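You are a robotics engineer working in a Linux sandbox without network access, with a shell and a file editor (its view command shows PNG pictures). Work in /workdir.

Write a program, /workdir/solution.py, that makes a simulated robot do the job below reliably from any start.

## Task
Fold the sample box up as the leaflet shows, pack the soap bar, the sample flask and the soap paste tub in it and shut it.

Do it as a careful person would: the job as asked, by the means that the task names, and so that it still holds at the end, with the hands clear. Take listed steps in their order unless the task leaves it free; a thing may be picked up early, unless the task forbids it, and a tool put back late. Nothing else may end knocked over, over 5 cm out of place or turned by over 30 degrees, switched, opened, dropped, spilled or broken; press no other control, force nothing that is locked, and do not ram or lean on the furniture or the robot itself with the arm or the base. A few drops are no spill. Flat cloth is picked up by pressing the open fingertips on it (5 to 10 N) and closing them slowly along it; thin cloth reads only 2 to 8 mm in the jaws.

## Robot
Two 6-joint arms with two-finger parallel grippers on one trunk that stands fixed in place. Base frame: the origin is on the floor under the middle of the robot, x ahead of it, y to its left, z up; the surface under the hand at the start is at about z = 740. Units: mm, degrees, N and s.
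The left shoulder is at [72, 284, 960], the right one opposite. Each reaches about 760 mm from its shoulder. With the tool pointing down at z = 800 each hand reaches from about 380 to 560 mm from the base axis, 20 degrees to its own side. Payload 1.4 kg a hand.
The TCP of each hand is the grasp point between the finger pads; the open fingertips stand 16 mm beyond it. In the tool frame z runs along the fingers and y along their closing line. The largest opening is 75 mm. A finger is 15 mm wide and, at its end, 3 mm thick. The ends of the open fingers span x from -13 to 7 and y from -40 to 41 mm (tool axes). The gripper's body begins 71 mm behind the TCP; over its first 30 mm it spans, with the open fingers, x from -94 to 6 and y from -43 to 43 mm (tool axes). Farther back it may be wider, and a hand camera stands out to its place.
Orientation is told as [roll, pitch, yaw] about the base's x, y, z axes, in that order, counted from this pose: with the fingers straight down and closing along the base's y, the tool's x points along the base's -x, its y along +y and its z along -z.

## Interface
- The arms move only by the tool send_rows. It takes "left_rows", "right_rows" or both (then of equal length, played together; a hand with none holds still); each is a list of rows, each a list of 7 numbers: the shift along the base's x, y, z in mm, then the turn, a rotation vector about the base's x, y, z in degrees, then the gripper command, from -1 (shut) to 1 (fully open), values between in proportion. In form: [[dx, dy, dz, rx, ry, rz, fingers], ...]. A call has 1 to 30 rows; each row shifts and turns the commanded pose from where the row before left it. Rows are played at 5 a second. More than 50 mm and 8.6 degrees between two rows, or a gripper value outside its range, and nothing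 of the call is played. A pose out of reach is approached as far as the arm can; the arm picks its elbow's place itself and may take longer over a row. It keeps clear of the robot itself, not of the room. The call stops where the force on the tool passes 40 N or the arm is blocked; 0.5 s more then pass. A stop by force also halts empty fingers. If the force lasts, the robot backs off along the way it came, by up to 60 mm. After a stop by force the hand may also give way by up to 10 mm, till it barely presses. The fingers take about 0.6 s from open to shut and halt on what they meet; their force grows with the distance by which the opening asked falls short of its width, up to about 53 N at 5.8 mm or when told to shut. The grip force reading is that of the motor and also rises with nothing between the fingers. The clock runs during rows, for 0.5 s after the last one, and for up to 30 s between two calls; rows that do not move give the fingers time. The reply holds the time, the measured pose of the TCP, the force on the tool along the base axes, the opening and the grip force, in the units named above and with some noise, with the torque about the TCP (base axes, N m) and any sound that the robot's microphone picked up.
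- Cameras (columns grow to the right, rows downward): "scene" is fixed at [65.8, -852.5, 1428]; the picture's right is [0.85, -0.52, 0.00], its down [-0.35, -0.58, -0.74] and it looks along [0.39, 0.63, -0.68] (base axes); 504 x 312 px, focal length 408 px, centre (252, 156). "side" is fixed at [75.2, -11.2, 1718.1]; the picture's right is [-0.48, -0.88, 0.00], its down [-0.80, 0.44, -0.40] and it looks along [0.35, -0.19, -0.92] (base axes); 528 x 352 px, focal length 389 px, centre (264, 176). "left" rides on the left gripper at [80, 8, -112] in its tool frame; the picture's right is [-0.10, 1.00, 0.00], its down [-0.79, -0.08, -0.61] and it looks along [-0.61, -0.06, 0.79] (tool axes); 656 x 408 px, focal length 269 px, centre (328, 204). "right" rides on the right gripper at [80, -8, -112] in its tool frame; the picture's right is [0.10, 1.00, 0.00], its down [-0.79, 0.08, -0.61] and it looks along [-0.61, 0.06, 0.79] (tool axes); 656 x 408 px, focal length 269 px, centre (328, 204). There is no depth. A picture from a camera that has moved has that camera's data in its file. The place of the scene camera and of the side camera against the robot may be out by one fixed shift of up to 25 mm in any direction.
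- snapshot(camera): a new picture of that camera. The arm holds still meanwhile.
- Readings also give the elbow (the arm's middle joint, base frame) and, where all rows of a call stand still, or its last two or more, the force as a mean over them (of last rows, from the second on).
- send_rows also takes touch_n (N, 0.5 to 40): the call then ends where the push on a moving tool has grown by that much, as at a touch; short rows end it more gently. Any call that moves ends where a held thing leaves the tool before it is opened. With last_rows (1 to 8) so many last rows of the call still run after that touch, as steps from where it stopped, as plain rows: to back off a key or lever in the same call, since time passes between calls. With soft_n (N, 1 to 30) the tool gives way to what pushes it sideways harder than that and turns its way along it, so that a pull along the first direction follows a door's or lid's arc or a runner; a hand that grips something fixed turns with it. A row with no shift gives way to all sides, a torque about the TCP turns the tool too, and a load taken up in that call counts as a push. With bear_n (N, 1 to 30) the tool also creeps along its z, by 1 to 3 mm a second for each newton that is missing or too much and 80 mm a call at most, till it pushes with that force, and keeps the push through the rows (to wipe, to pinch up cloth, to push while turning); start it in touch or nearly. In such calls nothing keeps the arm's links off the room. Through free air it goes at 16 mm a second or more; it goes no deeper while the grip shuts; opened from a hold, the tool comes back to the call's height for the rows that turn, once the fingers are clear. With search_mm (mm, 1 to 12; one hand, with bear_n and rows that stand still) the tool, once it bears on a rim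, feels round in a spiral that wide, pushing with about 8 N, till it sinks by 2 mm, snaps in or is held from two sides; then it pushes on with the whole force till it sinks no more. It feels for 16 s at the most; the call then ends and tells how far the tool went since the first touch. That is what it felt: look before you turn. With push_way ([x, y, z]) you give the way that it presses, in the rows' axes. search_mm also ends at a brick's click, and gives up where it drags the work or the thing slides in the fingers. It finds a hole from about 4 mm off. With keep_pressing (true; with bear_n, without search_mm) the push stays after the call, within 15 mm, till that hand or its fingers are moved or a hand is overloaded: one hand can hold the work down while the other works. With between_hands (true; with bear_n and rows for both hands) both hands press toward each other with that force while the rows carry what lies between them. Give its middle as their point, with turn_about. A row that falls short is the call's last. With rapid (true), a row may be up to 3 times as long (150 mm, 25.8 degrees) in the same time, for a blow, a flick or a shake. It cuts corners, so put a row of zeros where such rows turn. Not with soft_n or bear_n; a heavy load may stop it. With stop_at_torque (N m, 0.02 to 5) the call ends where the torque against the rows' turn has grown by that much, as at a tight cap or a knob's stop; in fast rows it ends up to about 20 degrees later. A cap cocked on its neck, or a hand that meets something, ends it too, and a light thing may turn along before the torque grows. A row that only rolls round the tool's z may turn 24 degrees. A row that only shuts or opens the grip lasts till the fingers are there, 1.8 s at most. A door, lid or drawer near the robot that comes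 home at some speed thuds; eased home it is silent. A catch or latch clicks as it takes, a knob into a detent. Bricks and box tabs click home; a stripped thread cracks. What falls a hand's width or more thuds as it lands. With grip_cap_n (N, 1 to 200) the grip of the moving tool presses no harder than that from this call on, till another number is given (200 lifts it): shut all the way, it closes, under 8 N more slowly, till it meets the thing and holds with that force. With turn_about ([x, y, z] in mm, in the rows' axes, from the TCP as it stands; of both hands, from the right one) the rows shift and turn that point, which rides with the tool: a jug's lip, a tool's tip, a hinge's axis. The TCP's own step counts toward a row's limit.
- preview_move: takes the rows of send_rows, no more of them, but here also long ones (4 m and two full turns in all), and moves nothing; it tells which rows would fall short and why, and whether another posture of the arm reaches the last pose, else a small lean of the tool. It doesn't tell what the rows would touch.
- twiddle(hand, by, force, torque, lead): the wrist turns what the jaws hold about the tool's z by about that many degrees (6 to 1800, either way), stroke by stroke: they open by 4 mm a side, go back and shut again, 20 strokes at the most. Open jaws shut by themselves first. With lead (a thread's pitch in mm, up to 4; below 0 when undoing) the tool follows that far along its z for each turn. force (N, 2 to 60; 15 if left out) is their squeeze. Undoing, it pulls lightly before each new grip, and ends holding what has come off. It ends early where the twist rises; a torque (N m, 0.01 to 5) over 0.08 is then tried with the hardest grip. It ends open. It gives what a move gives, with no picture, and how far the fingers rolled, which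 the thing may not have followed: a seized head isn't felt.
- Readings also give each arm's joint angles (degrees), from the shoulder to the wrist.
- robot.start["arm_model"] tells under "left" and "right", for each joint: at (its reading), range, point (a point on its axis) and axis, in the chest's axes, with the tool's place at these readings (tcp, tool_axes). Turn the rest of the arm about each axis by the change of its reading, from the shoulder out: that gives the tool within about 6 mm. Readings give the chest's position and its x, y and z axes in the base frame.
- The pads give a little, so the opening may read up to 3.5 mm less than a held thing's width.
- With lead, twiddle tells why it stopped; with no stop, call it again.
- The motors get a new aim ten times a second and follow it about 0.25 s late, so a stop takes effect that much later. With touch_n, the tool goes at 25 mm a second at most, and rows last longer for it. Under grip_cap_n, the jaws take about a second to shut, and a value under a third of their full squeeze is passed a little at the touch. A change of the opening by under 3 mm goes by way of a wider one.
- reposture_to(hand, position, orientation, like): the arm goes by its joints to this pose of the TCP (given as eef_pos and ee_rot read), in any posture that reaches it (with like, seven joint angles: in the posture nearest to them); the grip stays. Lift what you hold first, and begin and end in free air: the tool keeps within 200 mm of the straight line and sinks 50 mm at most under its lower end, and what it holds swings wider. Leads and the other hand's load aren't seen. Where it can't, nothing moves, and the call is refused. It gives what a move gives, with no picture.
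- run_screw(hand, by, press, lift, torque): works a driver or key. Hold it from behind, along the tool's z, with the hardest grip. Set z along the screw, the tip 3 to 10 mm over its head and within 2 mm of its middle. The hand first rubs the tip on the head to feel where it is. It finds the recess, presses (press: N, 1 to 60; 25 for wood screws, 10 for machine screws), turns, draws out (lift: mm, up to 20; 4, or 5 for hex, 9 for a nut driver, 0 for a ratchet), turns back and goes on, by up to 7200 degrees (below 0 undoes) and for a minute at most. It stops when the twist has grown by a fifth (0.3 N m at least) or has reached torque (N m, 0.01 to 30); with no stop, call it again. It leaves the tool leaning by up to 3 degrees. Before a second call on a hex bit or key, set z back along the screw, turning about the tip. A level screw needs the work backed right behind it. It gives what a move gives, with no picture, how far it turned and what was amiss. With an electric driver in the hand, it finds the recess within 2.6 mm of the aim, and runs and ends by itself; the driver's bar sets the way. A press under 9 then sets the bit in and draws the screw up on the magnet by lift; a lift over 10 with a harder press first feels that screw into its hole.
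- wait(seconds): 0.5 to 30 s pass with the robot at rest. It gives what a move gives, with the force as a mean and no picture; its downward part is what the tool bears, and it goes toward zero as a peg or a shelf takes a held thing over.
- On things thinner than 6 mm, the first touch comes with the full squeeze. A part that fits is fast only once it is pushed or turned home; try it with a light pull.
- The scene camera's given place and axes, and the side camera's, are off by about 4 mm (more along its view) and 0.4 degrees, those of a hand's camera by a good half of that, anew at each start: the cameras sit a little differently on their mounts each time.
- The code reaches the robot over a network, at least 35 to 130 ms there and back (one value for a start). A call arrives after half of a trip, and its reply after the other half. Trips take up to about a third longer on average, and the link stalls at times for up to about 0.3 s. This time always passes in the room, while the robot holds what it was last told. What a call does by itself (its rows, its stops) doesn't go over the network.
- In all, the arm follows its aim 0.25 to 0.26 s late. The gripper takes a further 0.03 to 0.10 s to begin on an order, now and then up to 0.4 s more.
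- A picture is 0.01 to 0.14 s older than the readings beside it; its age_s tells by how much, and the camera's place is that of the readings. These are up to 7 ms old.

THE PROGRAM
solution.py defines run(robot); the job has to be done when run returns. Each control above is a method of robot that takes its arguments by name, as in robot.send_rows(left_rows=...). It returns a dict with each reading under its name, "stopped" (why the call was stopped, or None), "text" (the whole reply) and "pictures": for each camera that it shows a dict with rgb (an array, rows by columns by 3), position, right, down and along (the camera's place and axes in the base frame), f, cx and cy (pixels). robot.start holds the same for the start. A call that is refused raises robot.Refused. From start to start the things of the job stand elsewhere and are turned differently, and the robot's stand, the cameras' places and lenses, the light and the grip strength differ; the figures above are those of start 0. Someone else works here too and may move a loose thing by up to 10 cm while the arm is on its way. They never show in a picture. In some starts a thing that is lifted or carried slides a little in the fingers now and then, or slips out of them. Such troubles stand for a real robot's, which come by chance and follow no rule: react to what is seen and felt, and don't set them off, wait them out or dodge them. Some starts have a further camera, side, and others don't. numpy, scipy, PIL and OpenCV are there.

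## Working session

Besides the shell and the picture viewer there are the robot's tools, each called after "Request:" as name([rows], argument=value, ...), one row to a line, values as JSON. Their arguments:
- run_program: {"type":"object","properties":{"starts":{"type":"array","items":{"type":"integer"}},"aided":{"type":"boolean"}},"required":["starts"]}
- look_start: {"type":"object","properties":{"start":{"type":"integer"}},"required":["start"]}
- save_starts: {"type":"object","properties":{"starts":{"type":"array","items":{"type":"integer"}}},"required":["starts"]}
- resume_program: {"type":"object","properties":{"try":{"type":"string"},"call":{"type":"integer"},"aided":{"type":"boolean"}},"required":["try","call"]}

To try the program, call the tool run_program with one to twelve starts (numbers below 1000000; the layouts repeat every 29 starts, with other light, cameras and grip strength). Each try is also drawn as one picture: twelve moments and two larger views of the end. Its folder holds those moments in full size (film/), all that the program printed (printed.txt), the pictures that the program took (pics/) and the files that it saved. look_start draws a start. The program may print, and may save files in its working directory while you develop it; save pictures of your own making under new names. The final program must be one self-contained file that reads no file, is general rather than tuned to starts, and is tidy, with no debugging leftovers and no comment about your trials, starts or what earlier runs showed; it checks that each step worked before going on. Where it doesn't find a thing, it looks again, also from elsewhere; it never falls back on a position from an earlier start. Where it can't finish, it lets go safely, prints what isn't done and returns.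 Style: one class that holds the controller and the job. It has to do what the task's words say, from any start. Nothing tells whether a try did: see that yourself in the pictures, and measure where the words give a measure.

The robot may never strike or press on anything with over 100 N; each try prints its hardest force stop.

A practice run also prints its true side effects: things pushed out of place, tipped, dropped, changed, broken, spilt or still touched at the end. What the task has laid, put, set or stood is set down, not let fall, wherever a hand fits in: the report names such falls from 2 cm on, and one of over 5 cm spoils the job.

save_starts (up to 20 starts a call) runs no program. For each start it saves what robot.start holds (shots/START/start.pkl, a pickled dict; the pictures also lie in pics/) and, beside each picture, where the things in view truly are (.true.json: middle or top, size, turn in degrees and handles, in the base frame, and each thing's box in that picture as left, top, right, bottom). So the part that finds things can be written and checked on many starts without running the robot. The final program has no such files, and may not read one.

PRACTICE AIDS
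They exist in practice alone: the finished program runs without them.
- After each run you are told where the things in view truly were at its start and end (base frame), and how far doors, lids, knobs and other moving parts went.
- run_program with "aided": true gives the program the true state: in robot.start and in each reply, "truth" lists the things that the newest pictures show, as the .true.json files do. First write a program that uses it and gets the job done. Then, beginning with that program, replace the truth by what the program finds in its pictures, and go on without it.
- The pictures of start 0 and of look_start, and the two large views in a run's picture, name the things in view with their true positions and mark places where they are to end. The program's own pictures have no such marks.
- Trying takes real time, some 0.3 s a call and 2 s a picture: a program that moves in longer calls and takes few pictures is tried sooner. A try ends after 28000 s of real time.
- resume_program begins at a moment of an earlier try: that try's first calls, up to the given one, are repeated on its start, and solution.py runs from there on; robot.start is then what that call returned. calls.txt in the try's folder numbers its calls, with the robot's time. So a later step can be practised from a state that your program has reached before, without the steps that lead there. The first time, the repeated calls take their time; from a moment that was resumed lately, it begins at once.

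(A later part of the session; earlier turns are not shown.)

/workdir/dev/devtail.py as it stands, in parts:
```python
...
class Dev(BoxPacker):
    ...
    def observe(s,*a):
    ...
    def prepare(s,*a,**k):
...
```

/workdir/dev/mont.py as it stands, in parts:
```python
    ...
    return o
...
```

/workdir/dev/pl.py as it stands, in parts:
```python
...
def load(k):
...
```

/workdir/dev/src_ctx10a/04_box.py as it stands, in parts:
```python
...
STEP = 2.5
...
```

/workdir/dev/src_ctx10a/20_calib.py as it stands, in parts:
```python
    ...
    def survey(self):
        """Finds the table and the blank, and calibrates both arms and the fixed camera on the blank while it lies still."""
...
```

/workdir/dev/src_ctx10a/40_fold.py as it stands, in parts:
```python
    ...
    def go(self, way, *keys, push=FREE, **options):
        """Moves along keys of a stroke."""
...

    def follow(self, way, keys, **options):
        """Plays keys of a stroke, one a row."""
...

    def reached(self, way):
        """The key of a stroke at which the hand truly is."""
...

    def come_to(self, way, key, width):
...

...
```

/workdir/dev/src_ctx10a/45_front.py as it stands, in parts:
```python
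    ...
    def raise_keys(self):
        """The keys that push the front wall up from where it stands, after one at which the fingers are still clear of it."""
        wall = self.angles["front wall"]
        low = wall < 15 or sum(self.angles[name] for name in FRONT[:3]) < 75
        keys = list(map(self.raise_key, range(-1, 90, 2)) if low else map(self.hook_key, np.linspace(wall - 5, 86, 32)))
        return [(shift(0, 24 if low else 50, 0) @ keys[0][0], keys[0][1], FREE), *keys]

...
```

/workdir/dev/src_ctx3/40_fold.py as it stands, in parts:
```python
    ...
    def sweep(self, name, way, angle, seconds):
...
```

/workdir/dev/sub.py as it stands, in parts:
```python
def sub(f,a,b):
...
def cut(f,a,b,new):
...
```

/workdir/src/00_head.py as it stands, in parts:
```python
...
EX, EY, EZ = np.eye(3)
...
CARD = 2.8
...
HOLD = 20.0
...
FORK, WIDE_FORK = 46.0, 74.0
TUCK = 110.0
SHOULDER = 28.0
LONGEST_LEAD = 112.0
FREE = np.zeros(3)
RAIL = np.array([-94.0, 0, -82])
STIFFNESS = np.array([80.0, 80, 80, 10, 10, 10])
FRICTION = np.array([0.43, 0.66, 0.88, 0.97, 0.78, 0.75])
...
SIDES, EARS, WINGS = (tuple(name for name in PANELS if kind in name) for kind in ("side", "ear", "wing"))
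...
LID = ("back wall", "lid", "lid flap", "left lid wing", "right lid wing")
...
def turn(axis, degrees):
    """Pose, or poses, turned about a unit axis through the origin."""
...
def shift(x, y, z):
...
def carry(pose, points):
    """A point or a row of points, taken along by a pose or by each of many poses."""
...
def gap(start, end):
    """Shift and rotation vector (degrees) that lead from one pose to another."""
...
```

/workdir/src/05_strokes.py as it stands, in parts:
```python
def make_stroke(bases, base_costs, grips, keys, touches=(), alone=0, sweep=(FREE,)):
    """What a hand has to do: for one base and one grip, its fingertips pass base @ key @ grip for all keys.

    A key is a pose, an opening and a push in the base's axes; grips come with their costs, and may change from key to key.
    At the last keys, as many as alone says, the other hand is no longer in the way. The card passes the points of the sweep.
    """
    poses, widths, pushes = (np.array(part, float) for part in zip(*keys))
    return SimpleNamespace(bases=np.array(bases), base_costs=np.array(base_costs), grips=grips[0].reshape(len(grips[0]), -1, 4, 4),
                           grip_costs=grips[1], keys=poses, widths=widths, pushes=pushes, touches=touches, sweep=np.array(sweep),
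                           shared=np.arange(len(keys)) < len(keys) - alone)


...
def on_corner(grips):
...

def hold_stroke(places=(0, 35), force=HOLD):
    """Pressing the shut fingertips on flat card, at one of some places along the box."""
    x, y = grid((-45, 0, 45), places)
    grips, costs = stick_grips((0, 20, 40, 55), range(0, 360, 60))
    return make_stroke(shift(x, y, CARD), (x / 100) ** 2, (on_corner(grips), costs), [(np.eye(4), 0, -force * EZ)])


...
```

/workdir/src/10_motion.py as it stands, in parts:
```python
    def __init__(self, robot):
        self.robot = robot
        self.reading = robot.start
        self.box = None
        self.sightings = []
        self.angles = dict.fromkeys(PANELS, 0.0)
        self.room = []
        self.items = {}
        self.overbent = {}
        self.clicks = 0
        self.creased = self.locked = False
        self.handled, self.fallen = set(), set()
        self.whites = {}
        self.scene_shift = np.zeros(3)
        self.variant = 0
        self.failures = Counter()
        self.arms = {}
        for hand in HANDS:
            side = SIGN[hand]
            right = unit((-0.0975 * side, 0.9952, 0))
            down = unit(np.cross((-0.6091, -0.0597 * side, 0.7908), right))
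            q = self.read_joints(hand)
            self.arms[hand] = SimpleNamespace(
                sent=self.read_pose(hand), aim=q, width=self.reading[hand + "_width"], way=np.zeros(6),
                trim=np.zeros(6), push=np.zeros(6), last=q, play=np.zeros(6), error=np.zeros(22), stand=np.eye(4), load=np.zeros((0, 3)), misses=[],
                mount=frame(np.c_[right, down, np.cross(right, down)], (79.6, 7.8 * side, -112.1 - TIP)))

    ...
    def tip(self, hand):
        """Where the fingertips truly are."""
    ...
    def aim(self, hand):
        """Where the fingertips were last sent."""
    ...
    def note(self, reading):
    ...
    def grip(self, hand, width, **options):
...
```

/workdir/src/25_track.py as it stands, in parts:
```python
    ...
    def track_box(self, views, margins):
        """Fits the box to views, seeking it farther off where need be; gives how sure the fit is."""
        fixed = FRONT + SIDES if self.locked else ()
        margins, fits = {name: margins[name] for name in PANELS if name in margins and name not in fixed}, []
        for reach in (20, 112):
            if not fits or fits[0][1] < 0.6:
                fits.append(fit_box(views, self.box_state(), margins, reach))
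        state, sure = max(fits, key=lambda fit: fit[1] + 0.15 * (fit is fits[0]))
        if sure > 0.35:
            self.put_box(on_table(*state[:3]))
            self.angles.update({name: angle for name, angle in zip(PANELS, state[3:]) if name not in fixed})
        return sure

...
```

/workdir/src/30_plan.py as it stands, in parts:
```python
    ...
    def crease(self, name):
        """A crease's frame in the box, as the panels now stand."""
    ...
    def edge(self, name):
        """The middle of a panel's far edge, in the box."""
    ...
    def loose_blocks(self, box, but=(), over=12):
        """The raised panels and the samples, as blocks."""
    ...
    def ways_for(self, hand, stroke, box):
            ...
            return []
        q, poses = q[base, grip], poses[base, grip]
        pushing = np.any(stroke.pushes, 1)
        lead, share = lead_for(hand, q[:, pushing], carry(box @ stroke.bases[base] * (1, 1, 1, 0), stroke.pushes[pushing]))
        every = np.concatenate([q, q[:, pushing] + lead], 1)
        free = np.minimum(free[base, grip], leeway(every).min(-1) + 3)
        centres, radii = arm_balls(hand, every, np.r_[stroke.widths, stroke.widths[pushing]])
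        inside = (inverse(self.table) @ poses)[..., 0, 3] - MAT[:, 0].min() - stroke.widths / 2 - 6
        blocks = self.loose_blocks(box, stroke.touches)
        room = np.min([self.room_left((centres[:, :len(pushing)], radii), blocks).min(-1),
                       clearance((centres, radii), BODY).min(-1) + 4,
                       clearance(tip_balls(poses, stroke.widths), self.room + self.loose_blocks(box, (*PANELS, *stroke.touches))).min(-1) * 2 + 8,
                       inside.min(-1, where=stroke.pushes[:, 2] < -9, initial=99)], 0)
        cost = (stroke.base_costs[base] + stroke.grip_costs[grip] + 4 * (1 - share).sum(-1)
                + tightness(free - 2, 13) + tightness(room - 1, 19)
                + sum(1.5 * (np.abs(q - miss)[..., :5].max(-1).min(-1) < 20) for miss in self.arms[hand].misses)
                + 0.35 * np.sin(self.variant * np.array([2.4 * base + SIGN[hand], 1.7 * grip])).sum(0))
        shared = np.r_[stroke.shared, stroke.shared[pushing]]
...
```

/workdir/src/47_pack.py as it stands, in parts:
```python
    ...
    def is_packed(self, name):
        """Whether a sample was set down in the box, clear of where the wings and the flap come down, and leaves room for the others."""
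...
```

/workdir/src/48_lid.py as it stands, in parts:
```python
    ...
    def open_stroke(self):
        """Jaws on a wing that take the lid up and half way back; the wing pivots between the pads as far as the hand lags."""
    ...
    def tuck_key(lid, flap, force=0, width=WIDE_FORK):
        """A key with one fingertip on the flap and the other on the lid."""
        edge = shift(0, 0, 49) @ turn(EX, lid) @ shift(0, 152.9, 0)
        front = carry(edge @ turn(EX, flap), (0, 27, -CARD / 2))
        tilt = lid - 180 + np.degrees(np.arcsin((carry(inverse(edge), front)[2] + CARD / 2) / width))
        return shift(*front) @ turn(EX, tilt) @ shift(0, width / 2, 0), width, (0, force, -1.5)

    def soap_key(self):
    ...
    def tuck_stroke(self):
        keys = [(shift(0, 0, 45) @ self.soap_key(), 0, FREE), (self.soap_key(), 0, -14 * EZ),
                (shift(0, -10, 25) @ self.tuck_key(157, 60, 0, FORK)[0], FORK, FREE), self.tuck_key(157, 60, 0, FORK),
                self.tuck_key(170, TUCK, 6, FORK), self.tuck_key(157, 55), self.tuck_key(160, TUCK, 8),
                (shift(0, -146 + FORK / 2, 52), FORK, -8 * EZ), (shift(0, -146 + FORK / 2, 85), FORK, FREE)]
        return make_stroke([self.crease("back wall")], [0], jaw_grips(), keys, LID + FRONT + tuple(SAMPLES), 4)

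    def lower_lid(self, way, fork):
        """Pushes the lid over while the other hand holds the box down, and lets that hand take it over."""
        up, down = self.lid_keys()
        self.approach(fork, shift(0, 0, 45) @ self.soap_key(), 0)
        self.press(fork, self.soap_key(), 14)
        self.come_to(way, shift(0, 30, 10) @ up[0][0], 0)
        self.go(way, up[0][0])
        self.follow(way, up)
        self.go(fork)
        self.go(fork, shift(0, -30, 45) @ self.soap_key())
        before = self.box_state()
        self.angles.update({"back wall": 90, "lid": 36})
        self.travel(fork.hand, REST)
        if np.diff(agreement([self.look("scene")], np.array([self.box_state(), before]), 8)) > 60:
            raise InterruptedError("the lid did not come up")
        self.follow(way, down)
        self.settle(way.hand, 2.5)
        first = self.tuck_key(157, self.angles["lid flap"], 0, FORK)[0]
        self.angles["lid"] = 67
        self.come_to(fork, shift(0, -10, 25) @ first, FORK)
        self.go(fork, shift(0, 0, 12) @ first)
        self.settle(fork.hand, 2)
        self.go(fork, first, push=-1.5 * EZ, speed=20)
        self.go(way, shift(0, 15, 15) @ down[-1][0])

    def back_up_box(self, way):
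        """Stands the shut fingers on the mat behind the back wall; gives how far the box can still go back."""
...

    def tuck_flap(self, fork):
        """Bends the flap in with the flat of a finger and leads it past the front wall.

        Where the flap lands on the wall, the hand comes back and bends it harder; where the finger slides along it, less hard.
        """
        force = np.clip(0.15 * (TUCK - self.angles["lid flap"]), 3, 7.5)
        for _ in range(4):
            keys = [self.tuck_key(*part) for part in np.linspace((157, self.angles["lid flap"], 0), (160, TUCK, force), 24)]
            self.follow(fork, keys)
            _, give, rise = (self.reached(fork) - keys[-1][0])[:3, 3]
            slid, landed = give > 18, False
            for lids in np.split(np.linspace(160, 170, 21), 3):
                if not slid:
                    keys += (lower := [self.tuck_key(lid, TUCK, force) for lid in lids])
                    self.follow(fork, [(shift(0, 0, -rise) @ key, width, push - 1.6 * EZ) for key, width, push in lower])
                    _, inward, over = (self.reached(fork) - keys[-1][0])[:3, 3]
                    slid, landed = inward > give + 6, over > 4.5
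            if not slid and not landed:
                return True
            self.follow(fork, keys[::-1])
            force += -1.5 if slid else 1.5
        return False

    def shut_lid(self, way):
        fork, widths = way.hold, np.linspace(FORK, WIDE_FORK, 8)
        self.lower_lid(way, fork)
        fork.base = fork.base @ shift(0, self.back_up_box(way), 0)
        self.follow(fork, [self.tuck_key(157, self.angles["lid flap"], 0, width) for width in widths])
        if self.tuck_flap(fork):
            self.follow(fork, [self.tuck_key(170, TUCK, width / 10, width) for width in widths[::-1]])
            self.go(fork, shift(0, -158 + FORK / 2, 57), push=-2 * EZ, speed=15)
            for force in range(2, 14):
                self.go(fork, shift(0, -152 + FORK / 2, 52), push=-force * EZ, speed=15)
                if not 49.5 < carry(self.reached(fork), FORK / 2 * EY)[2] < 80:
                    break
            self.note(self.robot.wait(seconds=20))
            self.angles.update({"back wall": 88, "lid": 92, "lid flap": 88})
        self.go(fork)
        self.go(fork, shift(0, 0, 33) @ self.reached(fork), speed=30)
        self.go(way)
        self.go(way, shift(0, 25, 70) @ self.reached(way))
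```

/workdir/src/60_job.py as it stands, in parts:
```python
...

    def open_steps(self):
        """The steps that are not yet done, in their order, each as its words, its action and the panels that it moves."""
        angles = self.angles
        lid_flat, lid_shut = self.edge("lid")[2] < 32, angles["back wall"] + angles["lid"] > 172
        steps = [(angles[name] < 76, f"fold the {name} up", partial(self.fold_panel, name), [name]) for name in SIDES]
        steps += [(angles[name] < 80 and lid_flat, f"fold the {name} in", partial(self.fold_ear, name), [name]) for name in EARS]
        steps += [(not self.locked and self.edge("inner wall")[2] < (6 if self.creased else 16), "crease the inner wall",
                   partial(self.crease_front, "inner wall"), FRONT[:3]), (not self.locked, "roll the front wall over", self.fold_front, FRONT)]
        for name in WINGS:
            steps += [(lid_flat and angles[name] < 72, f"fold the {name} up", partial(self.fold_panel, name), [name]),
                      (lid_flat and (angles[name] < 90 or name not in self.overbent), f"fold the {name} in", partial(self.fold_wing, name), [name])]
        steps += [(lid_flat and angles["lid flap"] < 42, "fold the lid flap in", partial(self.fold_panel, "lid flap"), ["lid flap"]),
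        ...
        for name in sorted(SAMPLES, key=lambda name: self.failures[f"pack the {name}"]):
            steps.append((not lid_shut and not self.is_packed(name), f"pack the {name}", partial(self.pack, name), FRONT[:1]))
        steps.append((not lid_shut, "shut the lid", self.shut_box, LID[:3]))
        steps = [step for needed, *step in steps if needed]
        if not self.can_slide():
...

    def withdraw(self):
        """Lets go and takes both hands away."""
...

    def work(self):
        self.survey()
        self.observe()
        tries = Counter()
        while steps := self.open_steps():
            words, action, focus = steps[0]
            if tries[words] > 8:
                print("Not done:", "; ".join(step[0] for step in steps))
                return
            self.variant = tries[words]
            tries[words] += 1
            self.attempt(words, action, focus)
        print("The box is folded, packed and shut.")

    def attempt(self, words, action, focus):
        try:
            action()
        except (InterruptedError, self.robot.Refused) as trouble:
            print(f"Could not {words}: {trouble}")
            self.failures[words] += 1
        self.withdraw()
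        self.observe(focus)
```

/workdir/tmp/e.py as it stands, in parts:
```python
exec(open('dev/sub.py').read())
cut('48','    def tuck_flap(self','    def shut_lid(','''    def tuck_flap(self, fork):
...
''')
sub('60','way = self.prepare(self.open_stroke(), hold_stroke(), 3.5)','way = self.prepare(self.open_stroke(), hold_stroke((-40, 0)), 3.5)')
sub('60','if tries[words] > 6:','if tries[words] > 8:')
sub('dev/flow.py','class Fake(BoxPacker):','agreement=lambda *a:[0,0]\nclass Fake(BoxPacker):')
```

```bash
cd /workdir; cat dev/lib.py | head -40; cat > tmp/s1.py <<'E'
exec(open('/workdir/dev/lib.py').read())
import re
for d in sorted(glob.glob('runs/09[45]_*')):
    steps=re.findall(r'== STEP (\d+) (.*)',open(d+'/log.txt').read())
    n=next(int(a) for a,b in steps if 'ear' in b)-1
    s=pickle.load(open(f'{d}/state_{n}.pkl','rb'))
    o=[f"{s['angles'][k]:.1f}({s['T'][k]['now']:.1f})" for k in SIDES]
    for a,b in steps:
        if 'shut' in b and os.path.exists(f'{d}/state_{a}.pkl'):
            s=pickle.load(open(f'{d}/state_{a}.pkl','rb'))
            o.append(f"| {s['angles']['back wall']+s['angles']['lid']:.0f}({s['T']['back wall']['now']+s['T']['lid']['now']:.0f}) f{s['angles']['lid flap']:.0f}({s['T']['lid flap']['now']:.0f})")
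    print(d[-11:],*o)
E
python3 tmp/s1.py
```

```text
import sys,pickle,glob,time,os;sys.path.insert(0,'/workdir/dev')
exec(compile(''.join(open(f).read() for f in sorted(glob.glob('/workdir/src/[0-8]*.py'))),'src','exec'))
open('/workdir/src','r') if 0 else None
from mont import mont
np.set_printoptions(precision=1, suppress=True, linewidth=200)
TR=pickle.load(open('/workdir/dev/true.pkl','rb'))
def startviews(k):
    st=pickle.load(open(f'/workdir/shots/{k}/start.pkl','rb'))
    return st,{n:dict(v,image=v['rgb'].astype(np.float32),pose=frame(np.c_[v["right"],v["down"],v["along"]],v["position"])) for n,v in st['pictures'].items()}
exec(open('/workdir/dev/devtail.py').read())
TB=pickle.load(open('/workdir/dev/tables.pkl','rb'))
def offline(k):
    st=pickle.load(open(f'/workdir/shots/{k}/start.pkl','rb'))
    c=BoxPacker(SimpleNamespace(start=st));c.T=dict(TR[k][3]);c.T.pop('box folding leaflet',0);trueroom(c);setroom(c,TB[k]);c.box=on_table(*TR[k][:3])
    for a in c.arms.values(): a.aim=REST
    return c
def loadstate(d,m):
    c=BoxPacker.__new__(BoxPacker);c.__dict__.update(pickle.load(open(f'/workdir/runs/{d}/state_{m}.pkl','rb')));return c
_W={}
def loadview(f):
    d=os.path.dirname(f)
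    if d not in _W: _W[d]=pickle.load(open(max(glob.glob(d+'/state_*.pkl'),key=os.path.getmtime),'rb'))
    v=pickle.load(open(f,'rb'));cam=f[:-4].split('_')[-1];v['cam']=cam;v['state']=_W[d]
    v['image']=v['rgb'].astype(np.float32)*(170/np.maximum(_W[d]['whites'].get(cam,np.array([170,170,170],np.float32)),60));return v
094_start31 83.9(82.9) 81.5(83.3)
094_start32 84.1(83.1) 85.3(83.0) | 17(16) f55(54) | 2(2) f43(48)
094_start38 84.3(82.8) 82.8(81.2)
094_start40 84.3(83.0) 83.4(83.2) | 179(182) f47(85)
094_start41 83.7(82.1) 82.8(82.0)
094_start43 84.0(82.6) 85.2(83.1) | 91(90) f92(82) | 96(93) f86(82) | 93(92) f81(82)
094_start44 83.3(82.6) 83.8(82.2) | 179(181) f51(86)
094_start48 84.0(82.6) 84.3(83.2) | 179(181) f88(86)
094_start49 84.3(82.7) 85.1(83.2) | 176(182) f88(86)
094_start52 83.1(82.0) 80.4(82.1)
094_start54 83.5(82.5) 83.6(81.8) | 91(91) f85(82)
094_start55 82.6(82.2) 82.6(81.9) | 179(182) f59(85)
095_start31 83.7(82.8) 81.4(82.8)
095_start32 82.8(82.2) 84.6(83.1) | 176(182) f88(85)
095_start38 84.7(82.8) 84.4(82.8) | 177(181) f65(86)
095_start41 83.7(82.4) 82.9(82.2) | 170(171) f89(92) | 179(182) f62(85)
095_start42 84.4(83.2) 84.3(82.2) | 104(105) f81(70) | -0(85) f88(80)
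095_start43 84.2(82.6) 85.5(83.2) | 180(181) f68(86)
095_start45 84.6(83.1) 83.6(82.5) | 177(182) f88(85)
095_start50 84.3(83.3) 84.1(82.5) | 175(182) f88(86)
095_start54 83.6(82.4) 83.7(81.8) | 90(90) f80(78) | 102(101) f81(78) | 104(101) f82(79) | 104(105) f82(79) | 104(105) f85(79)
095_start56 83.8(82.1) 83.7(82.7) | 168(78) f88(64)
095_start58 84.4(82.4) 78.1(76.2) | 98(98) f77(74) | 97(99) f58(76) | 96(91) f48(74) | 93(94) f90(81) | 71(71) f83(81)
095_start62 84.7(83.0) 85.1(82.4) | 179(181) f88(86)
```

```bash
cd /workdir; cp -r src dev/src_ctx11a; cat dev/sub.py; cat > tmp/e1.py <<'E'
exec(open('dev/sub.py').read())
# tuck
cut('48','    def tuck_flap(self, fork):','        self.go(fork)\n        self.go(fork, shift(0, 0, 33)','''    def tuck_flap(self, fork):
        """Bends the flap in with the flat of a finger, leads it past the front wall and draws the other fingertip near.

        Where the flap lands on the wall, the hand comes back and bends it harder; where the lid gives way instead, less hard.
        """
        hard = 4.5 if "lid flap" in self.overbent else 7.5
        self.overbent["lid flap"] = TUCK
        for _ in range(3):
            parts = list(np.linspace((157, self.angles["lid flap"], 0), (160, TUCK, hard), 24))
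            self.follow(fork, [self.tuck_key(*part) for part in parts])
            force = hard
            for lid in range(160, 178, 3):
                give = (self.reached(fork) - self.tuck_key(lid, TUCK)[0])[1, 3]
                force = np.clip(force - 0.3 * (give - 5), 2, hard)
                if give > 20:
                    break
                parts += [(part, TUCK, force) for part in np.linspace(lid, lid + 3, 7)]
                self.follow(fork, [self.tuck_key(*part) for part in parts[-7:]])
                _, y, z = carry(self.reached(fork), WIDE_FORK / 2 * EY)
                if z - LID_TOP < 0.18 * (2 - y):
                    self.follow(fork, [self.tuck_key(lid + 3, TUCK, *part) for part in np.linspace((force / 2, WIDE_FORK), (1, FORK), 8)])
                    return True
            self.follow(fork, [self.tuck_key(lid, flap, force / 4) for lid, flap, force in parts[::-1]])
            hard += 1.5 if give < 6 else -2
        return False

    def press_home(self, fork):
        """Takes the front finger out, opening so that the lid is not wedged between the fingers, and presses with the other."""
        self.follow(fork, [self.home_key(58 + tilt / 5, tilt, 3) for tilt in np.linspace(24, -4, 15)])
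        for force in range(2, 14):
            self.go(fork, self.home_key(52)[0], push=-force * EZ, at=FORK / 2 * np.sign(fork.grip[1, 1]) * EY, speed=15)
            if not 49.5 < carry(self.reached(fork), WIDE_FORK / 2 * EY)[2] < 80:
                break
        self.note(self.robot.wait(seconds=20))
        self.angles.update({"back wall": 88, "lid": 92, "lid flap": 88})

    def shut_lid(self, way):
        fork = way.hold
        self.lower_lid(way, fork)
        fork.base = fork.base @ shift(0, self.back_up_box(way), 0)
        self.follow(fork, [self.tuck_key(157, self.angles["lid flap"], 0, width) for width in np.linspace(FORK, WIDE_FORK, 8)])
        if self.tuck_flap(fork):
            self.press_home(fork)
''')
sub('48','''shift(0, width / 2, 0), width, (0, force, -1.5)
''','''shift(0, width / 2, 0), width, (0, force, -np.interp(lid, (160, 161), (1.5, 3.5)))

    @staticmethod
    def home_key(height, tilt=-4, force=0):
        """A key with one fingertip over the front part of the lid; the more upright the hand, the wider it opens."""
        width = np.interp(tilt, (-2, 14), (WIDE_FORK, FORK))
        return shift(0, -104, height) @ turn(EX, tilt) @ shift(0, -width / 2, 0), width, -force * EZ
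''')
sub('48','''                self.tuck_key(170, TUCK, 6, FORK), self.tuck_key(157, 55), self.tuck_key(160, TUCK, 8),
                (shift(0, -146 + FORK / 2, 52), FORK, -8 * EZ), (shift(0, -146 + FORK / 2, 85), FORK, FREE)]''',
'''                self.tuck_key(170, TUCK, 3, FORK), self.tuck_key(157, 55), self.tuck_key(160, TUCK, 8),
                self.home_key(52, force=8), self.home_key(85)]''')
sub('48','''        self.go(fork, shift(0, 0, 12) @ first)
''','''        self.go(fork, shift(0, 0, 12) @ first)
        if np.linalg.norm(gap(self.tip(fork.hand), self.aim(fork.hand))[:3]) > 20:
            raise InterruptedError("the box has slid forward")
''')
sub('00','TUCK = 110.0\n','TUCK = 110.0\nLID_TOP = 50.4\n')
# hold clear of the lid
sub('05','''def hold_stroke(places=(0, 35), force=HOLD):
    """Pressing the shut fingertips on flat card, at one of some places along the box."""''','''def hold_stroke(places=(0, 35), force=HOLD, height=CARD, touches=()):
    """Pressing the shut fingertips on level card, at one of some places along the box."""''')
sub('05','shift(x, y, CARD), (x / 100) ** 2, (on_corner(grips), costs), [(np.eye(4), 0, -force * EZ)])','shift(x, y, height), (x / 100) ** 2, (on_corner(grips), costs), [(np.eye(4), 0, -force * EZ)], touches)')
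# roll
sub('45','low = wall < 15 or sum','low = wall < 7 or sum')
sub('45','np.linspace(wall - 5, 86, 32)','np.linspace(max(wall - 5, 5), 86, 32)')
E
python3 tmp/e1.py; grep -n "sweep" src/*.py | cut -c1-170
```

```text
def sub(f,a,b):
    f='/workdir/'+(f if '/' in f else __import__('glob').glob('src/'+f+'*',root_dir='/workdir')[0])
    s=open(f).read();assert s.count(a)==1,(f,s.count(a),a);open(f,'w').write(s.replace(a,b))
def cut(f,a,b,new):
    f=f if '/' in f else __import__('glob').glob('/workdir/src/'+f+'*')[0];s=open(f).read();i=s.index(a);j=s.index(b,i) if b else len(s);open(f,'w').write(s[:i]+new+s[j:])
src/05_strokes.py:1:def make_stroke(bases, base_costs, grips, keys, touches=(), alone=0, sweep=(FREE,)):
src/05_strokes.py:5:    At the last keys, as many as alone says, the other hand is no longer in the way. The card passes the points of the sweep.
src/05_strokes.py:9:                           grip_costs=grips[1], keys=poses, widths=widths, pushes=pushes, touches=touches, sweep=np.array(sweep),
src/30_plan.py:60:        if clearance((carry(box, stroke.sweep), 0), BODY + self.room) < 4:
src/48_lid.py:1:    def lid_sweep(self):
src/48_lid.py:14:        return make_stroke([np.eye(4)], [0], (grips[clear], costs[clear]), [(pose, 30, FREE) for pose in poses], LID, sweep=self.lid_sweep())
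src/48_lid.py:70:        return make_stroke([self.crease("back wall")], [0], grips, keys, LID + EARS[2:], sweep=self.lid_sweep())
```

```bash
cd /workdir; cat > tmp/e2.py <<'E'
exec(open('dev/sub.py').read())
sub('48',', at=FORK / 2 * np.sign(fork.grip[1, 1]) * EY','')
sub('05','alone=0, sweep=(FREE,)):','alone=0, sweep=(FREE,), shuns=()):')
sub('05','''The card passes the points of the sweep.
''','''The card passes the points of the sweep.
    The arm may come near the things that it touches, and keeps out of the blocks that it shuns; these are given in the box.
''')
sub('05','shared=np.arange(len(keys)) < len(keys) - alone)','shared=np.arange(len(keys)) < len(keys) - alone, shuns=shuns)')
sub('05','height=CARD, touches=()):','height=CARD, **options):')
sub('05','-force * EZ)], touches)','-force * EZ)], **options)')
sub('30','blocks = self.loose_blocks(box, stroke.touches)\n','blocks = self.loose_blocks(box, stroke.touches) + [(box @ pose, low, high) for pose, low, high in stroke.shuns]\n')
sub('60','''        way = self.prepare(self.open_stroke(), hold_stroke((-40, 0)), 3.5)
''','''        raised = self.crease("back wall") @ turn(EX, 67)
        swept = [(raised, (-90, 0, -200), (90, 202, 0)), (raised, (-87, 60, 0), (87, 202, 36))]
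        way = self.prepare(self.open_stroke(), hold_stroke((-40, 0), shuns=swept), 3.5)
''')
sub('60','''    def open_steps(self):''','''    def press_lid(self):
        """Presses down a lid that stands ajar with its flap tucked in."""
        way = self.prepare(hold_stroke((-25,), 6, LID_TOP + CARD, touches=LID))
        self.come_to(way, shift(0, 0, 55), 0)
        self.go(way, np.eye(4), push=-6 * EZ, speed=12)
        self.note(self.robot.wait(seconds=20))
        self.go(way, shift(0, 0, 40), speed=20)

    def open_steps(self):''')
sub('60','''        lid_flat, lid_shut = self.edge("lid")[2] < 32, angles["back wall"] + angles["lid"] > 172
        steps = [(angles[name] < 76, f"fold the {name} up", partial(self.fold_panel, name), [name]) for name in SIDES]
''','''        done, slope = self.tries - self.failures, angles["back wall"] + angles["lid"]
        lid_flat, tucked = self.edge("lid")[2] < 32 and "lid flap" not in self.overbent, slope > 158 and "lid flap" in self.overbent
        upright = 70 if self.handled.intersection(EARS) else 82
        steps = [(angles[name] < upright - 2 * done[words], words, partial(self.fold_panel, name), [name])
                 for name in SIDES for words in [f"fold the {name} up"]]
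''')
sub('60','''(not lid_shut and not self.is_packed(name)''','''(not tucked and not self.is_packed(name)''')
sub('60','''        steps.append((not lid_shut, "shut the lid", self.shut_box, LID[:3]))
''','''        steps += [(not tucked, "shut the lid", self.shut_box, LID[:3]),
                  (tucked and slope < 175.5 - 3 * done["press the lid down"], "press the lid down", self.press_lid, LID[:2])]
''')
cut('60','    def work(self):',None,'''    def work(self):
        with suppress(InterruptedError, self.robot.Refused):
            self.survey()
            self.observe()
            while (steps := self.open_steps()) and self.tries[steps[0][0]] < MOST_TRIES and self.reading["clock"] < MOST_SECONDS:
                self.attempt(*steps[0])
        if self.box is None:
            print("Not done: the flat box is not to be found.")
        elif steps := self.open_steps():
            print("Not done:", "; ".join(words for words, _, _ in steps))
        else:
            print("The box is folded, packed and shut." if self.in_view else "Not done: the box cannot be seen to be shut.")

    def attempt(self, words, action, focus):
        self.variant = self.tries[words]
        self.tries[words] += 1
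        try:
            action()
        except (InterruptedError, self.robot.Refused) as trouble:
            print(f"Could not {words}: {trouble}")
            self.failures[words] += 1
        self.withdraw()
        self.observe(focus)

''')
sub('10','self.failures = Counter()','self.tries, self.failures = Counter(), Counter()')
sub('10','self.creased = self.locked = False','self.creased = self.locked = self.in_view = False')
sub('25','''        if sure > 0.35:
''','''        self.in_view = sure > 0.35
        if self.in_view:
''')
sub('00','LONGEST_LEAD = 112.0\n','LONGEST_LEAD = 112.0\nMOST_TRIES = 9\nMOST_SECONDS = 6000\n')
E
python3 tmp/e2.py; cat src/20_calib.py
```

```text
    # ---- the cameras

    def look(self, camera):
        """A new picture, with the camera's pose as well as it is known."""
        view = dict(self.robot.snapshot(camera=camera)["pictures"][camera])
        if camera in HANDS:
            view["pose"] = self.tip(camera) @ self.arms[camera].mount
        else:
            view["pose"] = frame(np.c_[view["right"], view["down"], view["along"]], view["position"] + self.scene_shift)
        self.balance(camera, view)
        find_edges(view, self.own_parts(camera, view))
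        return view

    def balance(self, camera, view):
        """Evens out a picture's colours by those of the card, since the light may change at any time."""
        image = view["rgb"].astype(np.float32)
        white = self.whites.get(camera, np.median(image[image.min(2) >= np.percentile(image.min(2), 80)], 0) + 1)
        if self.box is not None:
            colours = sample(image, project(view, view["pose"], face_points(self.box_state())), 0)
            colours = colours[is_card(colours * 210 / white)]
            if len(colours) > 30:
                white = self.whites[camera] = np.median(colours / colours[:, 1:2], 0) * np.percentile(colours[:, 1], 80)
        view["image"] = np.float32(image * 170 / white)

    def own_parts(self, camera, view):
        """Where a camera sees the robot's arms."""
        mask = np.zeros(view["rgb"].shape[:2], np.uint8)
        for hand, arm in self.arms.items():
            width = self.reading[hand + "_width"]
            if hand == camera:
                mask |= finger_mask(view, arm.mount, width)
                continue
            centres, radii = arm_balls(hand, self.true_joints(hand), width)
            centres = carry(inverse(view["pose"]) @ arm.stand, centres)
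            for centre, radius in zip(centres, radii):
                if centre[2] > 2 * radius:
                    cv2.fillConvexPoly(mask, np.int32(project(view, np.eye(4), centre + (radius + 3) * COMPASS)), 1)
        return mask

    def find_mount(self, hand, views):
        """Finds how a camera sits on its hand from the silhouettes of the open fingers."""
        shade = np.log(np.max([view["rgb"].max(2) for view in views], 0).astype(np.float32) + 5)
        ends = [(a * (1, side, 1), b * (1, side, 1), side) for side in (1, -1) for a, b in zip(FINGER, FINGER[1:])]
        points = np.array([a + (b - a) * t - TIP * EZ for a, b, _ in ends for t in np.linspace(0.2, 0.8, 6)])
        ways = np.repeat([unit(b - a) * side for a, b, side in ends], 6, 0)
        mount = self.arms[hand].mount

        def pixels(step, where=points):
            return project(views[0], nudge(mount, step), where)

        normals = unit(pixels(np.zeros(6), points + ways) - pixels(np.zeros(6)))[:, ::-1] * (-1, 1)
        trials = np.c_[np.mgrid[-8:9, -7:8, -8:9].reshape(3, -1).T, np.zeros((17 * 15 * 17, 3))]
        spots = project(views[0], mount, points - trials[:, None, :3])
        contrast = sample(shade, spots + 2 * normals, 0) - sample(shade, spots - 2 * normals, 0)
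        step = trials[np.clip(contrast, -0.4, 0.4).sum(1).argmax()]
        across = np.arange(-3, 3.1, 0.5)
        for _ in range(3):
            values = np.exp(sample(shade, pixels(step)[:, None] + across[:, None] * normals[:, None], 0))
            rise = np.clip(np.diff(values), 1e-3, None) ** 2
            found = pixels(step) + normals * (rise @ (across[1:] - 0.25) / rise.sum(1))[:, None]
            trust = np.clip((values[:, -1] / values[:, 0] - 1.2) * 2, 0, 1)
            step = least_squares(lambda s: np.r_[trust * ((pixels(s) - found) * normals).sum(1), s / (3, 3, 3, .1, .1, .1)],
                                 step, loss="soft_l1", f_scale=0.5).x
        self.arms[hand].mount = nudge(mount, step)

    @staticmethod
    def card_edges(view):
        """Pixels where pale card borders on the green mat, with normals toward the mat."""
        image = cv2.GaussianBlur(view["image"], (0, 0), 0.7)
        red = image[..., 0]
        slope = np.dstack([cv2.Sobel(red, -1, 1, 0), cv2.Sobel(red, -1, 0, 1)]) / 8
        steep = np.linalg.norm(slope, axis=2)
        rows, columns = np.nonzero(steep > 4)
        pixels, normals = np.c_[columns, rows][:32000].astype(float), -unit(slope[rows, columns])[:32000]
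        before, here, after = sample(steep, pixels + np.array([-1, 0, 1])[:, None, None] * normals)
        inner, outer = sample(image, pixels + np.array([-3.5, 4.5])[:, None, None] * normals)
        keep = ((here >= before) & (here > after) & (inner[:, 0] > 1.35 * outer[:, 0]) & (inner.max(1) < 1.3 * inner.min(1))
                & (outer[:, 1] * inner[:, 0] > 1.17 * outer[:, 0] * inner[:, 1])
                & (outer[:, 1] * inner[:, 2] > 1.05 * outer[:, 2] * inner[:, 1]))
        peak = 0.5 * (before - after)[keep] / (before - 2 * here + after)[keep]
        return pixels[keep] + peak[:, None] * normals[keep], normals[keep]

    def fit_blank(self, view, guess, reach):
        """A camera's pose against the flat blank, searched within a reach (mm) of the guess.

        Gives the pose, its information matrix and the length of the outline that was seen.
        """
        pixels, normals = self.card_edges(view)
        if len(pixels) < 60:
            return guess, np.zeros((6, 6)), 0
        pixels, normals = pixels[::len(pixels) // 900 + 1], normals[::len(pixels) // 900 + 1]
        points, outward = outline_points(1.5).swapaxes(0, 1)
        tree = cKDTree(np.c_[points[:, :2], 25 * outward[:, :2]])

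        def laid(camera):
            spots = unproject(view, camera, pixels, CARD)[:, :2]
            along = unproject(view, camera, pixels + normals[:, ::-1] * (1, -1), CARD)[:, :2] - spots
            return spots, unit(along)[:, ::-1] * (1, -1)

        def refine(camera, gates):
            for gate in gates:
                spots, ways = laid(camera)
                nearest = tree.query(np.c_[spots, 25 * ways])[1]
                close = ((np.linalg.norm(spots - points[nearest, :2], axis=1) < gate)
                         & ((ways * outward[nearest, :2]).sum(1) > 0.9))
                if close.sum() < 30:
                    return camera, np.zeros((6, 6)), 0
                edge, out = points[nearest[close]], outward[nearest[close]]
                edge[:, 2] -= 0.8 * CARD * (((camera[:3, 3] - edge) * out).sum(1) > 0)
                across = unit(project(view, camera, edge + np.cross(EZ, out)) - project(view, camera, edge))[:, ::-1] * (1, -1)

                def misfit(step):
                    moved = nudge(camera, step)
                    return np.r_[((project(view, moved, edge) - pixels[close]) * across).sum(1),
                                 gap(guess, moved) * gate / (60, 60, 60, 15, 15, 15)]

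                result = least_squares(misfit, np.zeros(6), loss="cauchy", f_scale=gate / 3, max_nfev=8)
                camera = nudge(camera, result.x)
            seen = 6 * len(np.unique(nearest[close][np.abs(result.fun[:-6]) < 1] // 4))
            return camera, result.jac[:-6].T @ result.jac[:-6] * 300 / close.sum(), seen

        spots, ways = (part[::4] for part in laid(guess))
        centre = np.r_[np.median(spots, 0), 0]
        offsets = np.mgrid[-reach:reach + 1:6, -reach:reach + 1:6].reshape(2, -1).T
        starts = []
        for yaw in np.arange(-(reach // 18), reach // 18 + 1) * 3:
            spin = shift(*centre) @ turn(EZ, yaw) @ shift(*-centre)
            trial = spots @ spin[:2, :2].T + spin[:2, 3] + offsets[:, None]
            facing = np.broadcast_to(25 * ways @ spin[:2, :2].T, trial.shape)
            cost = np.minimum(tree.query(np.dstack([trial, facing]), distance_upper_bound=16)[0], 16).mean(1)
            starts.append((cost.min(), shift(*offsets[cost.argmin()], 0) @ spin @ guess))
        starts = [guess] + [pose for _, pose in sorted(starts, key=lambda start: start[0])[:3]]
        return max((refine(pose, (22, 14, 9, 5, 3, 2)) for pose in starts), key=lambda fit: fit[2])

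    def sight_blank(self, hand, view, reach):
        """Adds a hand camera's sight of the flat blank to the calibration."""
        arm, q = self.arms[hand], self.read_joints(hand)
        camera, information, seen = self.fit_blank(view, inverse(self.box) @ self.tip(hand) @ arm.mount, reach)
        if seen > 250:
            spread = np.linalg.inv(information + 1e-6 * np.eye(6)) + np.diag([0.7, 0.7, 0.7, 0.15, 0.15, 0.15]) ** 2
            self.sightings.append(SimpleNamespace(hand=hand, q=q, terms=self.error_terms(hand, q, arm.play), camera=camera, view=view,
                                                  read=forward(hand, q)[:3, 3], weight=np.linalg.cholesky(np.linalg.inv(spread)).T))
            self.calibrate()

    def calibrate(self):
        """Fits both arms' errors (joints, then stand) and the blank's place to all sightings."""
        usual = np.r_[np.zeros(6), 0.1, 0.1, 0.5, 0.5, 0.2, 0.13, 0.04, 0.04, 0.12, 0.08, np.zeros(6)]
        scatter = np.r_[0.6, 1.5, 1.5, 3, 2, 2, 0.1, 0.15, 0.3, 0.3, np.full(6, 0.05), 15, 15, 10, 0.5, 0.7, 0.5]
        middle = np.array([350.0, 0, 800])
        start = np.concatenate([self.arms[hand].error for hand in HANDS] + [self.box_state()[:3]])

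        def stand(error):
            return nudge(shift(*middle), error[16:]) @ shift(*-middle)

        def misfit(x):
            errors = dict(zip(HANDS, x[:44].reshape(2, 22)))
            parts = [(errors[hand] - usual) / scatter for hand in HANDS]
            for s in self.sightings:
                tip = stand(errors[s.hand]) @ forward(s.hand, s.q + s.terms @ errors[s.hand][:16])
                camera = inverse(on_table(*x[44:])) @ tip @ self.arms[s.hand].mount
                parts += [s.weight @ gap(s.camera, camera), (tip[:3, 3] - s.read) / 15]
            return np.concatenate([*parts, (x - start)[44:] / 100])

        x = least_squares(misfit, start, loss="soft_l1", f_scale=2, max_nfev=10, x_scale="jac").x
        for hand, error in zip(HANDS, x[:44].reshape(2, 22)):
            arm, before = self.arms[hand], self.true_joints(hand)
            arm.error, arm.stand = error, stand(error)
            arm.aim = arm.aim + self.true_joints(hand) - before
        self.box = on_table(*x[44:])

    def circle_blank(self, hand):
        """Shows the blank to a hand's camera in postures as unlike as can be."""
        ways = self.ways_for(hand, view_stroke((0, -10, 0), (220, 280)), self.box)
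        ways, rim = [way for way in ways if way.cost < ways[0].cost + 1.6], outline_points(10)[:, 0]
        rim = rim[carry(inverse(self.table) @ self.box, rim)[:, 0] > MAT[:, 0].min()]
        sights = [self.in_sight(hand, way.q, rim).sum() for way in ways]
        ways, used = [way for way, sight in zip(ways, sights) if sight >= min(14, np.median(sights))], []
        way = max(ways, key=lambda way: way.grip[2, 3] - 40 * way.cost, default=None)
        for _ in ways[:6]:
            self.travel(hand, way.q[0])
            view = self.look(hand)
            if not used:
                self.find_mount(hand, [view, self.robot.start["pictures"][hand]])
            self.sight_blank(hand, view, 18 if any(s.hand == hand for s in self.sightings) else 54)
            used.append(way.q[0])
            way = max(ways, key=lambda way: np.linalg.norm((way.q - used) * (1, 1, 1, 1, 1.5, 0.7), axis=1).min())
        self.travel(hand, REST)

    def survey(self):
        """Finds the table and the blank, and calibrates both arms and the fixed camera on the blank while it lies still."""
        first = self.look("scene")
        self.room = furniture(on_table(*find_table([first])), 35)
        for hand in HANDS:
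            self.travel(hand, REST, 75)
        scenes = [first, self.look("scene")]
        self.table = on_table(*find_table(scenes))
        self.room = furniture(self.table, 35)
        for _ in range(3):
            place = find_blank(scenes[-1:], self.table)
            self.box, self.sightings = on_table(*place), []
            before, _, seen = self.fit_blank(scenes[-1], inverse(self.box) @ first["pose"], 18)
            for hand in HANDS:
                self.circle_blank(hand)
            scenes.append(self.look("scene"))
            camera, _, still_seen = self.fit_blank(scenes[-1], before, 18)
            drift = np.subtract(*(project(first, pose, np.array([-150 * EY, 250 * EY])) for pose in (before, camera)))
            still = still_seen > 150 if seen > 250 else np.abs(find_blank(scenes[-1:], self.table) - place).max() < 15
            if still and len(self.sightings) > 5 and np.linalg.norm(drift) < 4:
                break
        self.scene_shift = carry(self.box, 70 * EY) - carry(first["pose"] @ inverse(camera), 70 * EY)
        for view in scenes:
            view["pose"] = shift(*self.scene_shift) @ view["pose"]
        views = [dict(sighting.view, pose=self.box @ sighting.camera) for sighting in self.sightings] + scenes
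        self.table = on_table(*find_table(views))
        self.room = furniture(self.table, 10)
        for view in scenes:
            self.spot_samples(view)
        for name in SAMPLES:
            if name not in self.items:
                with suppress(InterruptedError):
                    self.find_sample(name)
```

```bash
cd /workdir; cat > tmp/e3.py <<'E'
exec(open('dev/sub.py').read())
sub('60',' < 32 and "lid flap" not in self.overbent,',' < 32,')
E
python3 tmp/e3.py; for d in runs/09[345]_*; do echo ${d: -11} $(grep -B1 -E "vis(ion)? obs" $d/log.txt | grep sure | awk '$2<0.75{printf "%s@%d ",$2,NR-1}'); done; W=400 dev/st 095_start56 29 | sed -E 's/ (ask|bar|tub|let)\([^)]*\)//g' | cut -c1-150 | head -70
```

```text
093_start48
094_start31
094_start32
094_start38
094_start40
094_start41
094_start43
094_start44
094_start48
094_start49
094_start52
094_start54
094_start55
095_start31 0.74@30
095_start32
095_start38
095_start41
095_start42 0.29@42 0.18@43 0.02@44 0.04@45 0.32@46
095_start43
095_start45
095_start50
095_start54
095_start56 0.71@25 0.34@39 0.17@40 0.20@41 0.57@42 0.51@43 0.55@44
095_start58
095_start62
== STEP 29 shut the lid
 way right cost 3.53 base [0. 81.5 1.4] z [-0.3 0. -1.] x [0.8 -0.5 -0.2]
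 way left cost 0.00 base [0. 81.5 1.4] z [0. 0. -1.] x [1. -0. 0.]
1047  L[22 -24 70] e[1.6 2.1 0.1] F[0 1 1] w0.2 g44
 vis chk [1.4 -0.3 0.1]
1049  L[22 -24 31] e[-0.6 2.5 2.] F[-1 0 1] w0.2 g45
1050  L[22 -24 25] e[-2.1 1.2 -0.3] F[-1 1 5] w0.2 g44
1051  L[22 -24 25] e[-2.7 0.8 -1.2] F[0 0 7] w0.2 g44
1052  L[22 -24 25] e[-2.9 0.6 -1.7] F[0 0 10] w0.2 g45
1053  L[22 -24 25] e[-2.9 0.3 -2.] F[0 0 11] w0.2 g45
1054  L[22 -24 25] e[-2.9 0.6 -2.6] F[0 1 13] w0.2 g44
1055  L[22 -24 25] e[-2.8 0.4 -2.8] F[-1 1 15] w0.2 g45
1056  R[0 289 39] e[2.5 1.8 -1.9] F[0 1 1] w0.0 g45
1057  R[0 259 29] e[0. 0.3 0.5] F[2 3 2] w0.0 g44
1059  R[0 26 132] e[-1.2 -4.7 17.] F[3 8 3] w0.0 g44 Lw=105 Rbe=113 Rs=92 Rw=127 lid=82
1060  L[22 -24 25] e[-1.4 2.6 -0.5] F[0 -1 6] w0.2 g44 Rw=128 lid=83
1061  L[22 -54 70] e[-3.3 2.4 0.2] F[0 1 -2] w0.2 g45 Rw=129
1062  L[92 -54 309] e[1.7 2.6 4.7] F[0 -1 2] w0.2 g44 Lbe=154 Lw=106 bw=50
1065  R[0 11 84] e[-0.3 -4. 6.8] F[0 0 5] w0.0 g45 Lw=102 Rw=160 bw=49 lid=105 wt=82
1066  R[0 11 84] e[0.5 -0.2 0.4] F[0 -2 4] w0.0 g44 Lbe=170 Rw=163 bw=48 lid=109
1067  L[0 -66 121] e[-0.8 2.5 -0.6] F[3 3 0] w45.7 g0 Rw=164
1068  L[0 -56 108] e[-0.7 2.2 1.2] F[0 0 2] w45.7 g0 bw=47
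1069  L[0 -56 108] e[-2. 1.7 0.3] F[-1 0 1] w45.7 g0 Rbe=114 lid=110
1070  L[0 -56 108] e[0.9 2. 0.1] F[0 -1 1] w45.7 g0
1071  L[0 -56 108] e[0.6 -0.1 -0.3] F[0 1 1] w45.7 g0
1072  L[0 -56 96] e[-0.9 -0.7 -1.1] F[0 1 2] w45.7 g0
1073  R[0 26 99] e[-2.2 -3.2 0.8] F[-3 -6 0] w0.0 g45 Lw=101 Rw=158 bw=44 lid=109
1074  R[0 95 21] e[-0.7 -0.8 10.1] F[2 7 6] w0.0 g45 Rbe=115 Rw=161 box(378 289 741 y174 t0) bw=25 flap=61 lid=122
1075  R[0 89 7] e[-4.4 -2.8 20.6] F[3 11 9] w0.0 g45 Rw=160 box(379 300 741 y176 t0) bw=17 flap=71 lid=127
1076  R[0 89 7] e[-6.9 -7.2 18.3] F[0 7 12] w0.0 g44 Rw=158 box(379 305 741 y178 t0) bw=15 flap=82
1077  R[0 89 7] e[-6.4 -7.3 16.9] F[2 9 16] w0.0 g44 box(380 306 741 y178 t0) flap=83
1078  R[0 89 1] e[-6.2 -7.4 21.4] F[1 8 18] w0.0 g45 Rw=156 box(380 307 741 y178 t0) bw=13 flap=86
1079  R[0 89 1] e[-6.4 -7.4 11.2] F[-1 6 15] w0.0 g45 Lbe=162 Rbe=117 Rw=140 box(380 315 741 y178 t0) bw=0 flap=90
1080  R[0 89 1] e[-6.6 -6.9 10.] F[1 9 19] w0.0 g45 bw=-0
1081  R[0 89 1] e[-6.1 -3.2 5.2] F[-1 8 18] w0.0 g44
1082 stop in row 1 (right hand): the force on the tool passed its limit at 40 N (the readings are from after the stop); the commanded pose is now the 
1085  L[-1 -61 93] e[0. 0. 0.] F[-1 0 -1] w45.7 g0
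1086  L[-1 -61 93] e[-0. -0. -0.1] F[0 0 0] w45.7 g0
1087  L[-1 -61 93] e[-0. -0. -0.1] F[0 -1 0] w45.7 g0
1088  L[-1 -61 93] e[-0.1 -0. -0.1] F[-1 0 1] w45.7 g0
1089  L[-1 -61 93] e[-0.1 -0. -0.1] F[-1 -1 1] w45.7 g0
1089  R[-11 87 4] e[0. 0. 0.] F[0 0 0] w0.0 g0
1090  R[-11 87 4] e[2. 1.2 -4.3] F[-1 2 7] w0.0 g0
1091  R[-11 87 4] e[2.3 1.5 -4.8] F[-1 1 9] w0.0 g0
1092  R[-11 87 4] e[2.4 1.8 -5.2] F[0 3 10] w0.0 g0
1093  R[-11 87 4] e[2.7 1.9 -6.] F[1 4 10] w0.0 g0
1094  R[-11 87 4] e[2.9 2.1 -6.3] F[0 3 11] w0.0 g0
1095  L[0 -41 90] e[-0.7 0.6 -3.3] F[-5 -1 -1] w73.8 g0 flap=60
1096  L[0 -26 77] e[2.2 26.7 -2.5] F[-1 0 2] w73.8 g0 Lw=94
1097  L[0 -41 90] e[1.2 2.6 -2.5] F[1 -1 -3] w73.8 g0
1098  L[0 -26 77] e[1.4 19.4 -2.8] F[0 -2 2] w73.8 g0
1099  L[0 -41 90] e[1.2 2.5 -2.8] F[0 -1 -2] w73.8 g0
1100  L[0 -26 77] e[0.5 12.7 -2.5] F[0 -1 2] w73.8 g0
1101  L[0 -27 74] e[1.5 14.4 -5.7] F[3 2 2] w73.8 g0
1102  L[0 -28 67] e[1.4 13.5 -5.] F[3 2 0] w73.8 g0
1103  L[0 -29 60] e[-0.4 13.4 -3.] F[3 3 1] w73.8 g0
1104  L[0 -45 60] e[5.4 19.4 1.9] F[4 2 2] w45.6 g0
1105  L[0 -53 58] e[-1.1 1.2 -4.1] F[-5 -1 -1] w45.6 g0
1106  L[0 -47 53] e[-0.8 -0.7 -2.7] F[0 -1 2] w45.6 g0
1108  L[0 -47 53] e[0.5 0.6 -4.] F[0 0 1] w45.6 g0
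1109  L[1 -46 82] e[0.9 0.2 -1.1] F[1 -1 -3] w45.6 g0
1110  R[-11 87 4] e[2. 1. -4.8] F[0 4 7] w0.0 g0
1111  R[-9 113 69] e[0.7 -2.9 -0.4] F[-3 -4 -1] w0.0 g0
1112  L[92 -54 309] e[0.8 1.4 1.7] F[1 1 -2] w45.6 g0
1113  R[5 617 301] e[0.7 0. 1.3] F[-2 -2 2] w0.0 g0
 sure 0.66 1
1115  L[-41 18 145] e[-1.4 -10.5 21.7] F[-1 -2 13] w74.7 g0 Lbe=102 box(383 325 742 y179 t0) bw=-0 flap=79 lid=85
1117  L[52 124 309] e[-0.6 0.7 0.5] F[-1 0 -2] w74.6 g0 box(384 324 741 y179 t0) flap=60 lid=73
1118  L[-28 27 93] e[-1.1 0.2 -3.5] F[0 5 -1] w74.6 g0 bw=8
1120  L[52 124 309] e[0.1 1.5 3.5] F[0 -1 2] w74.6 g0
```

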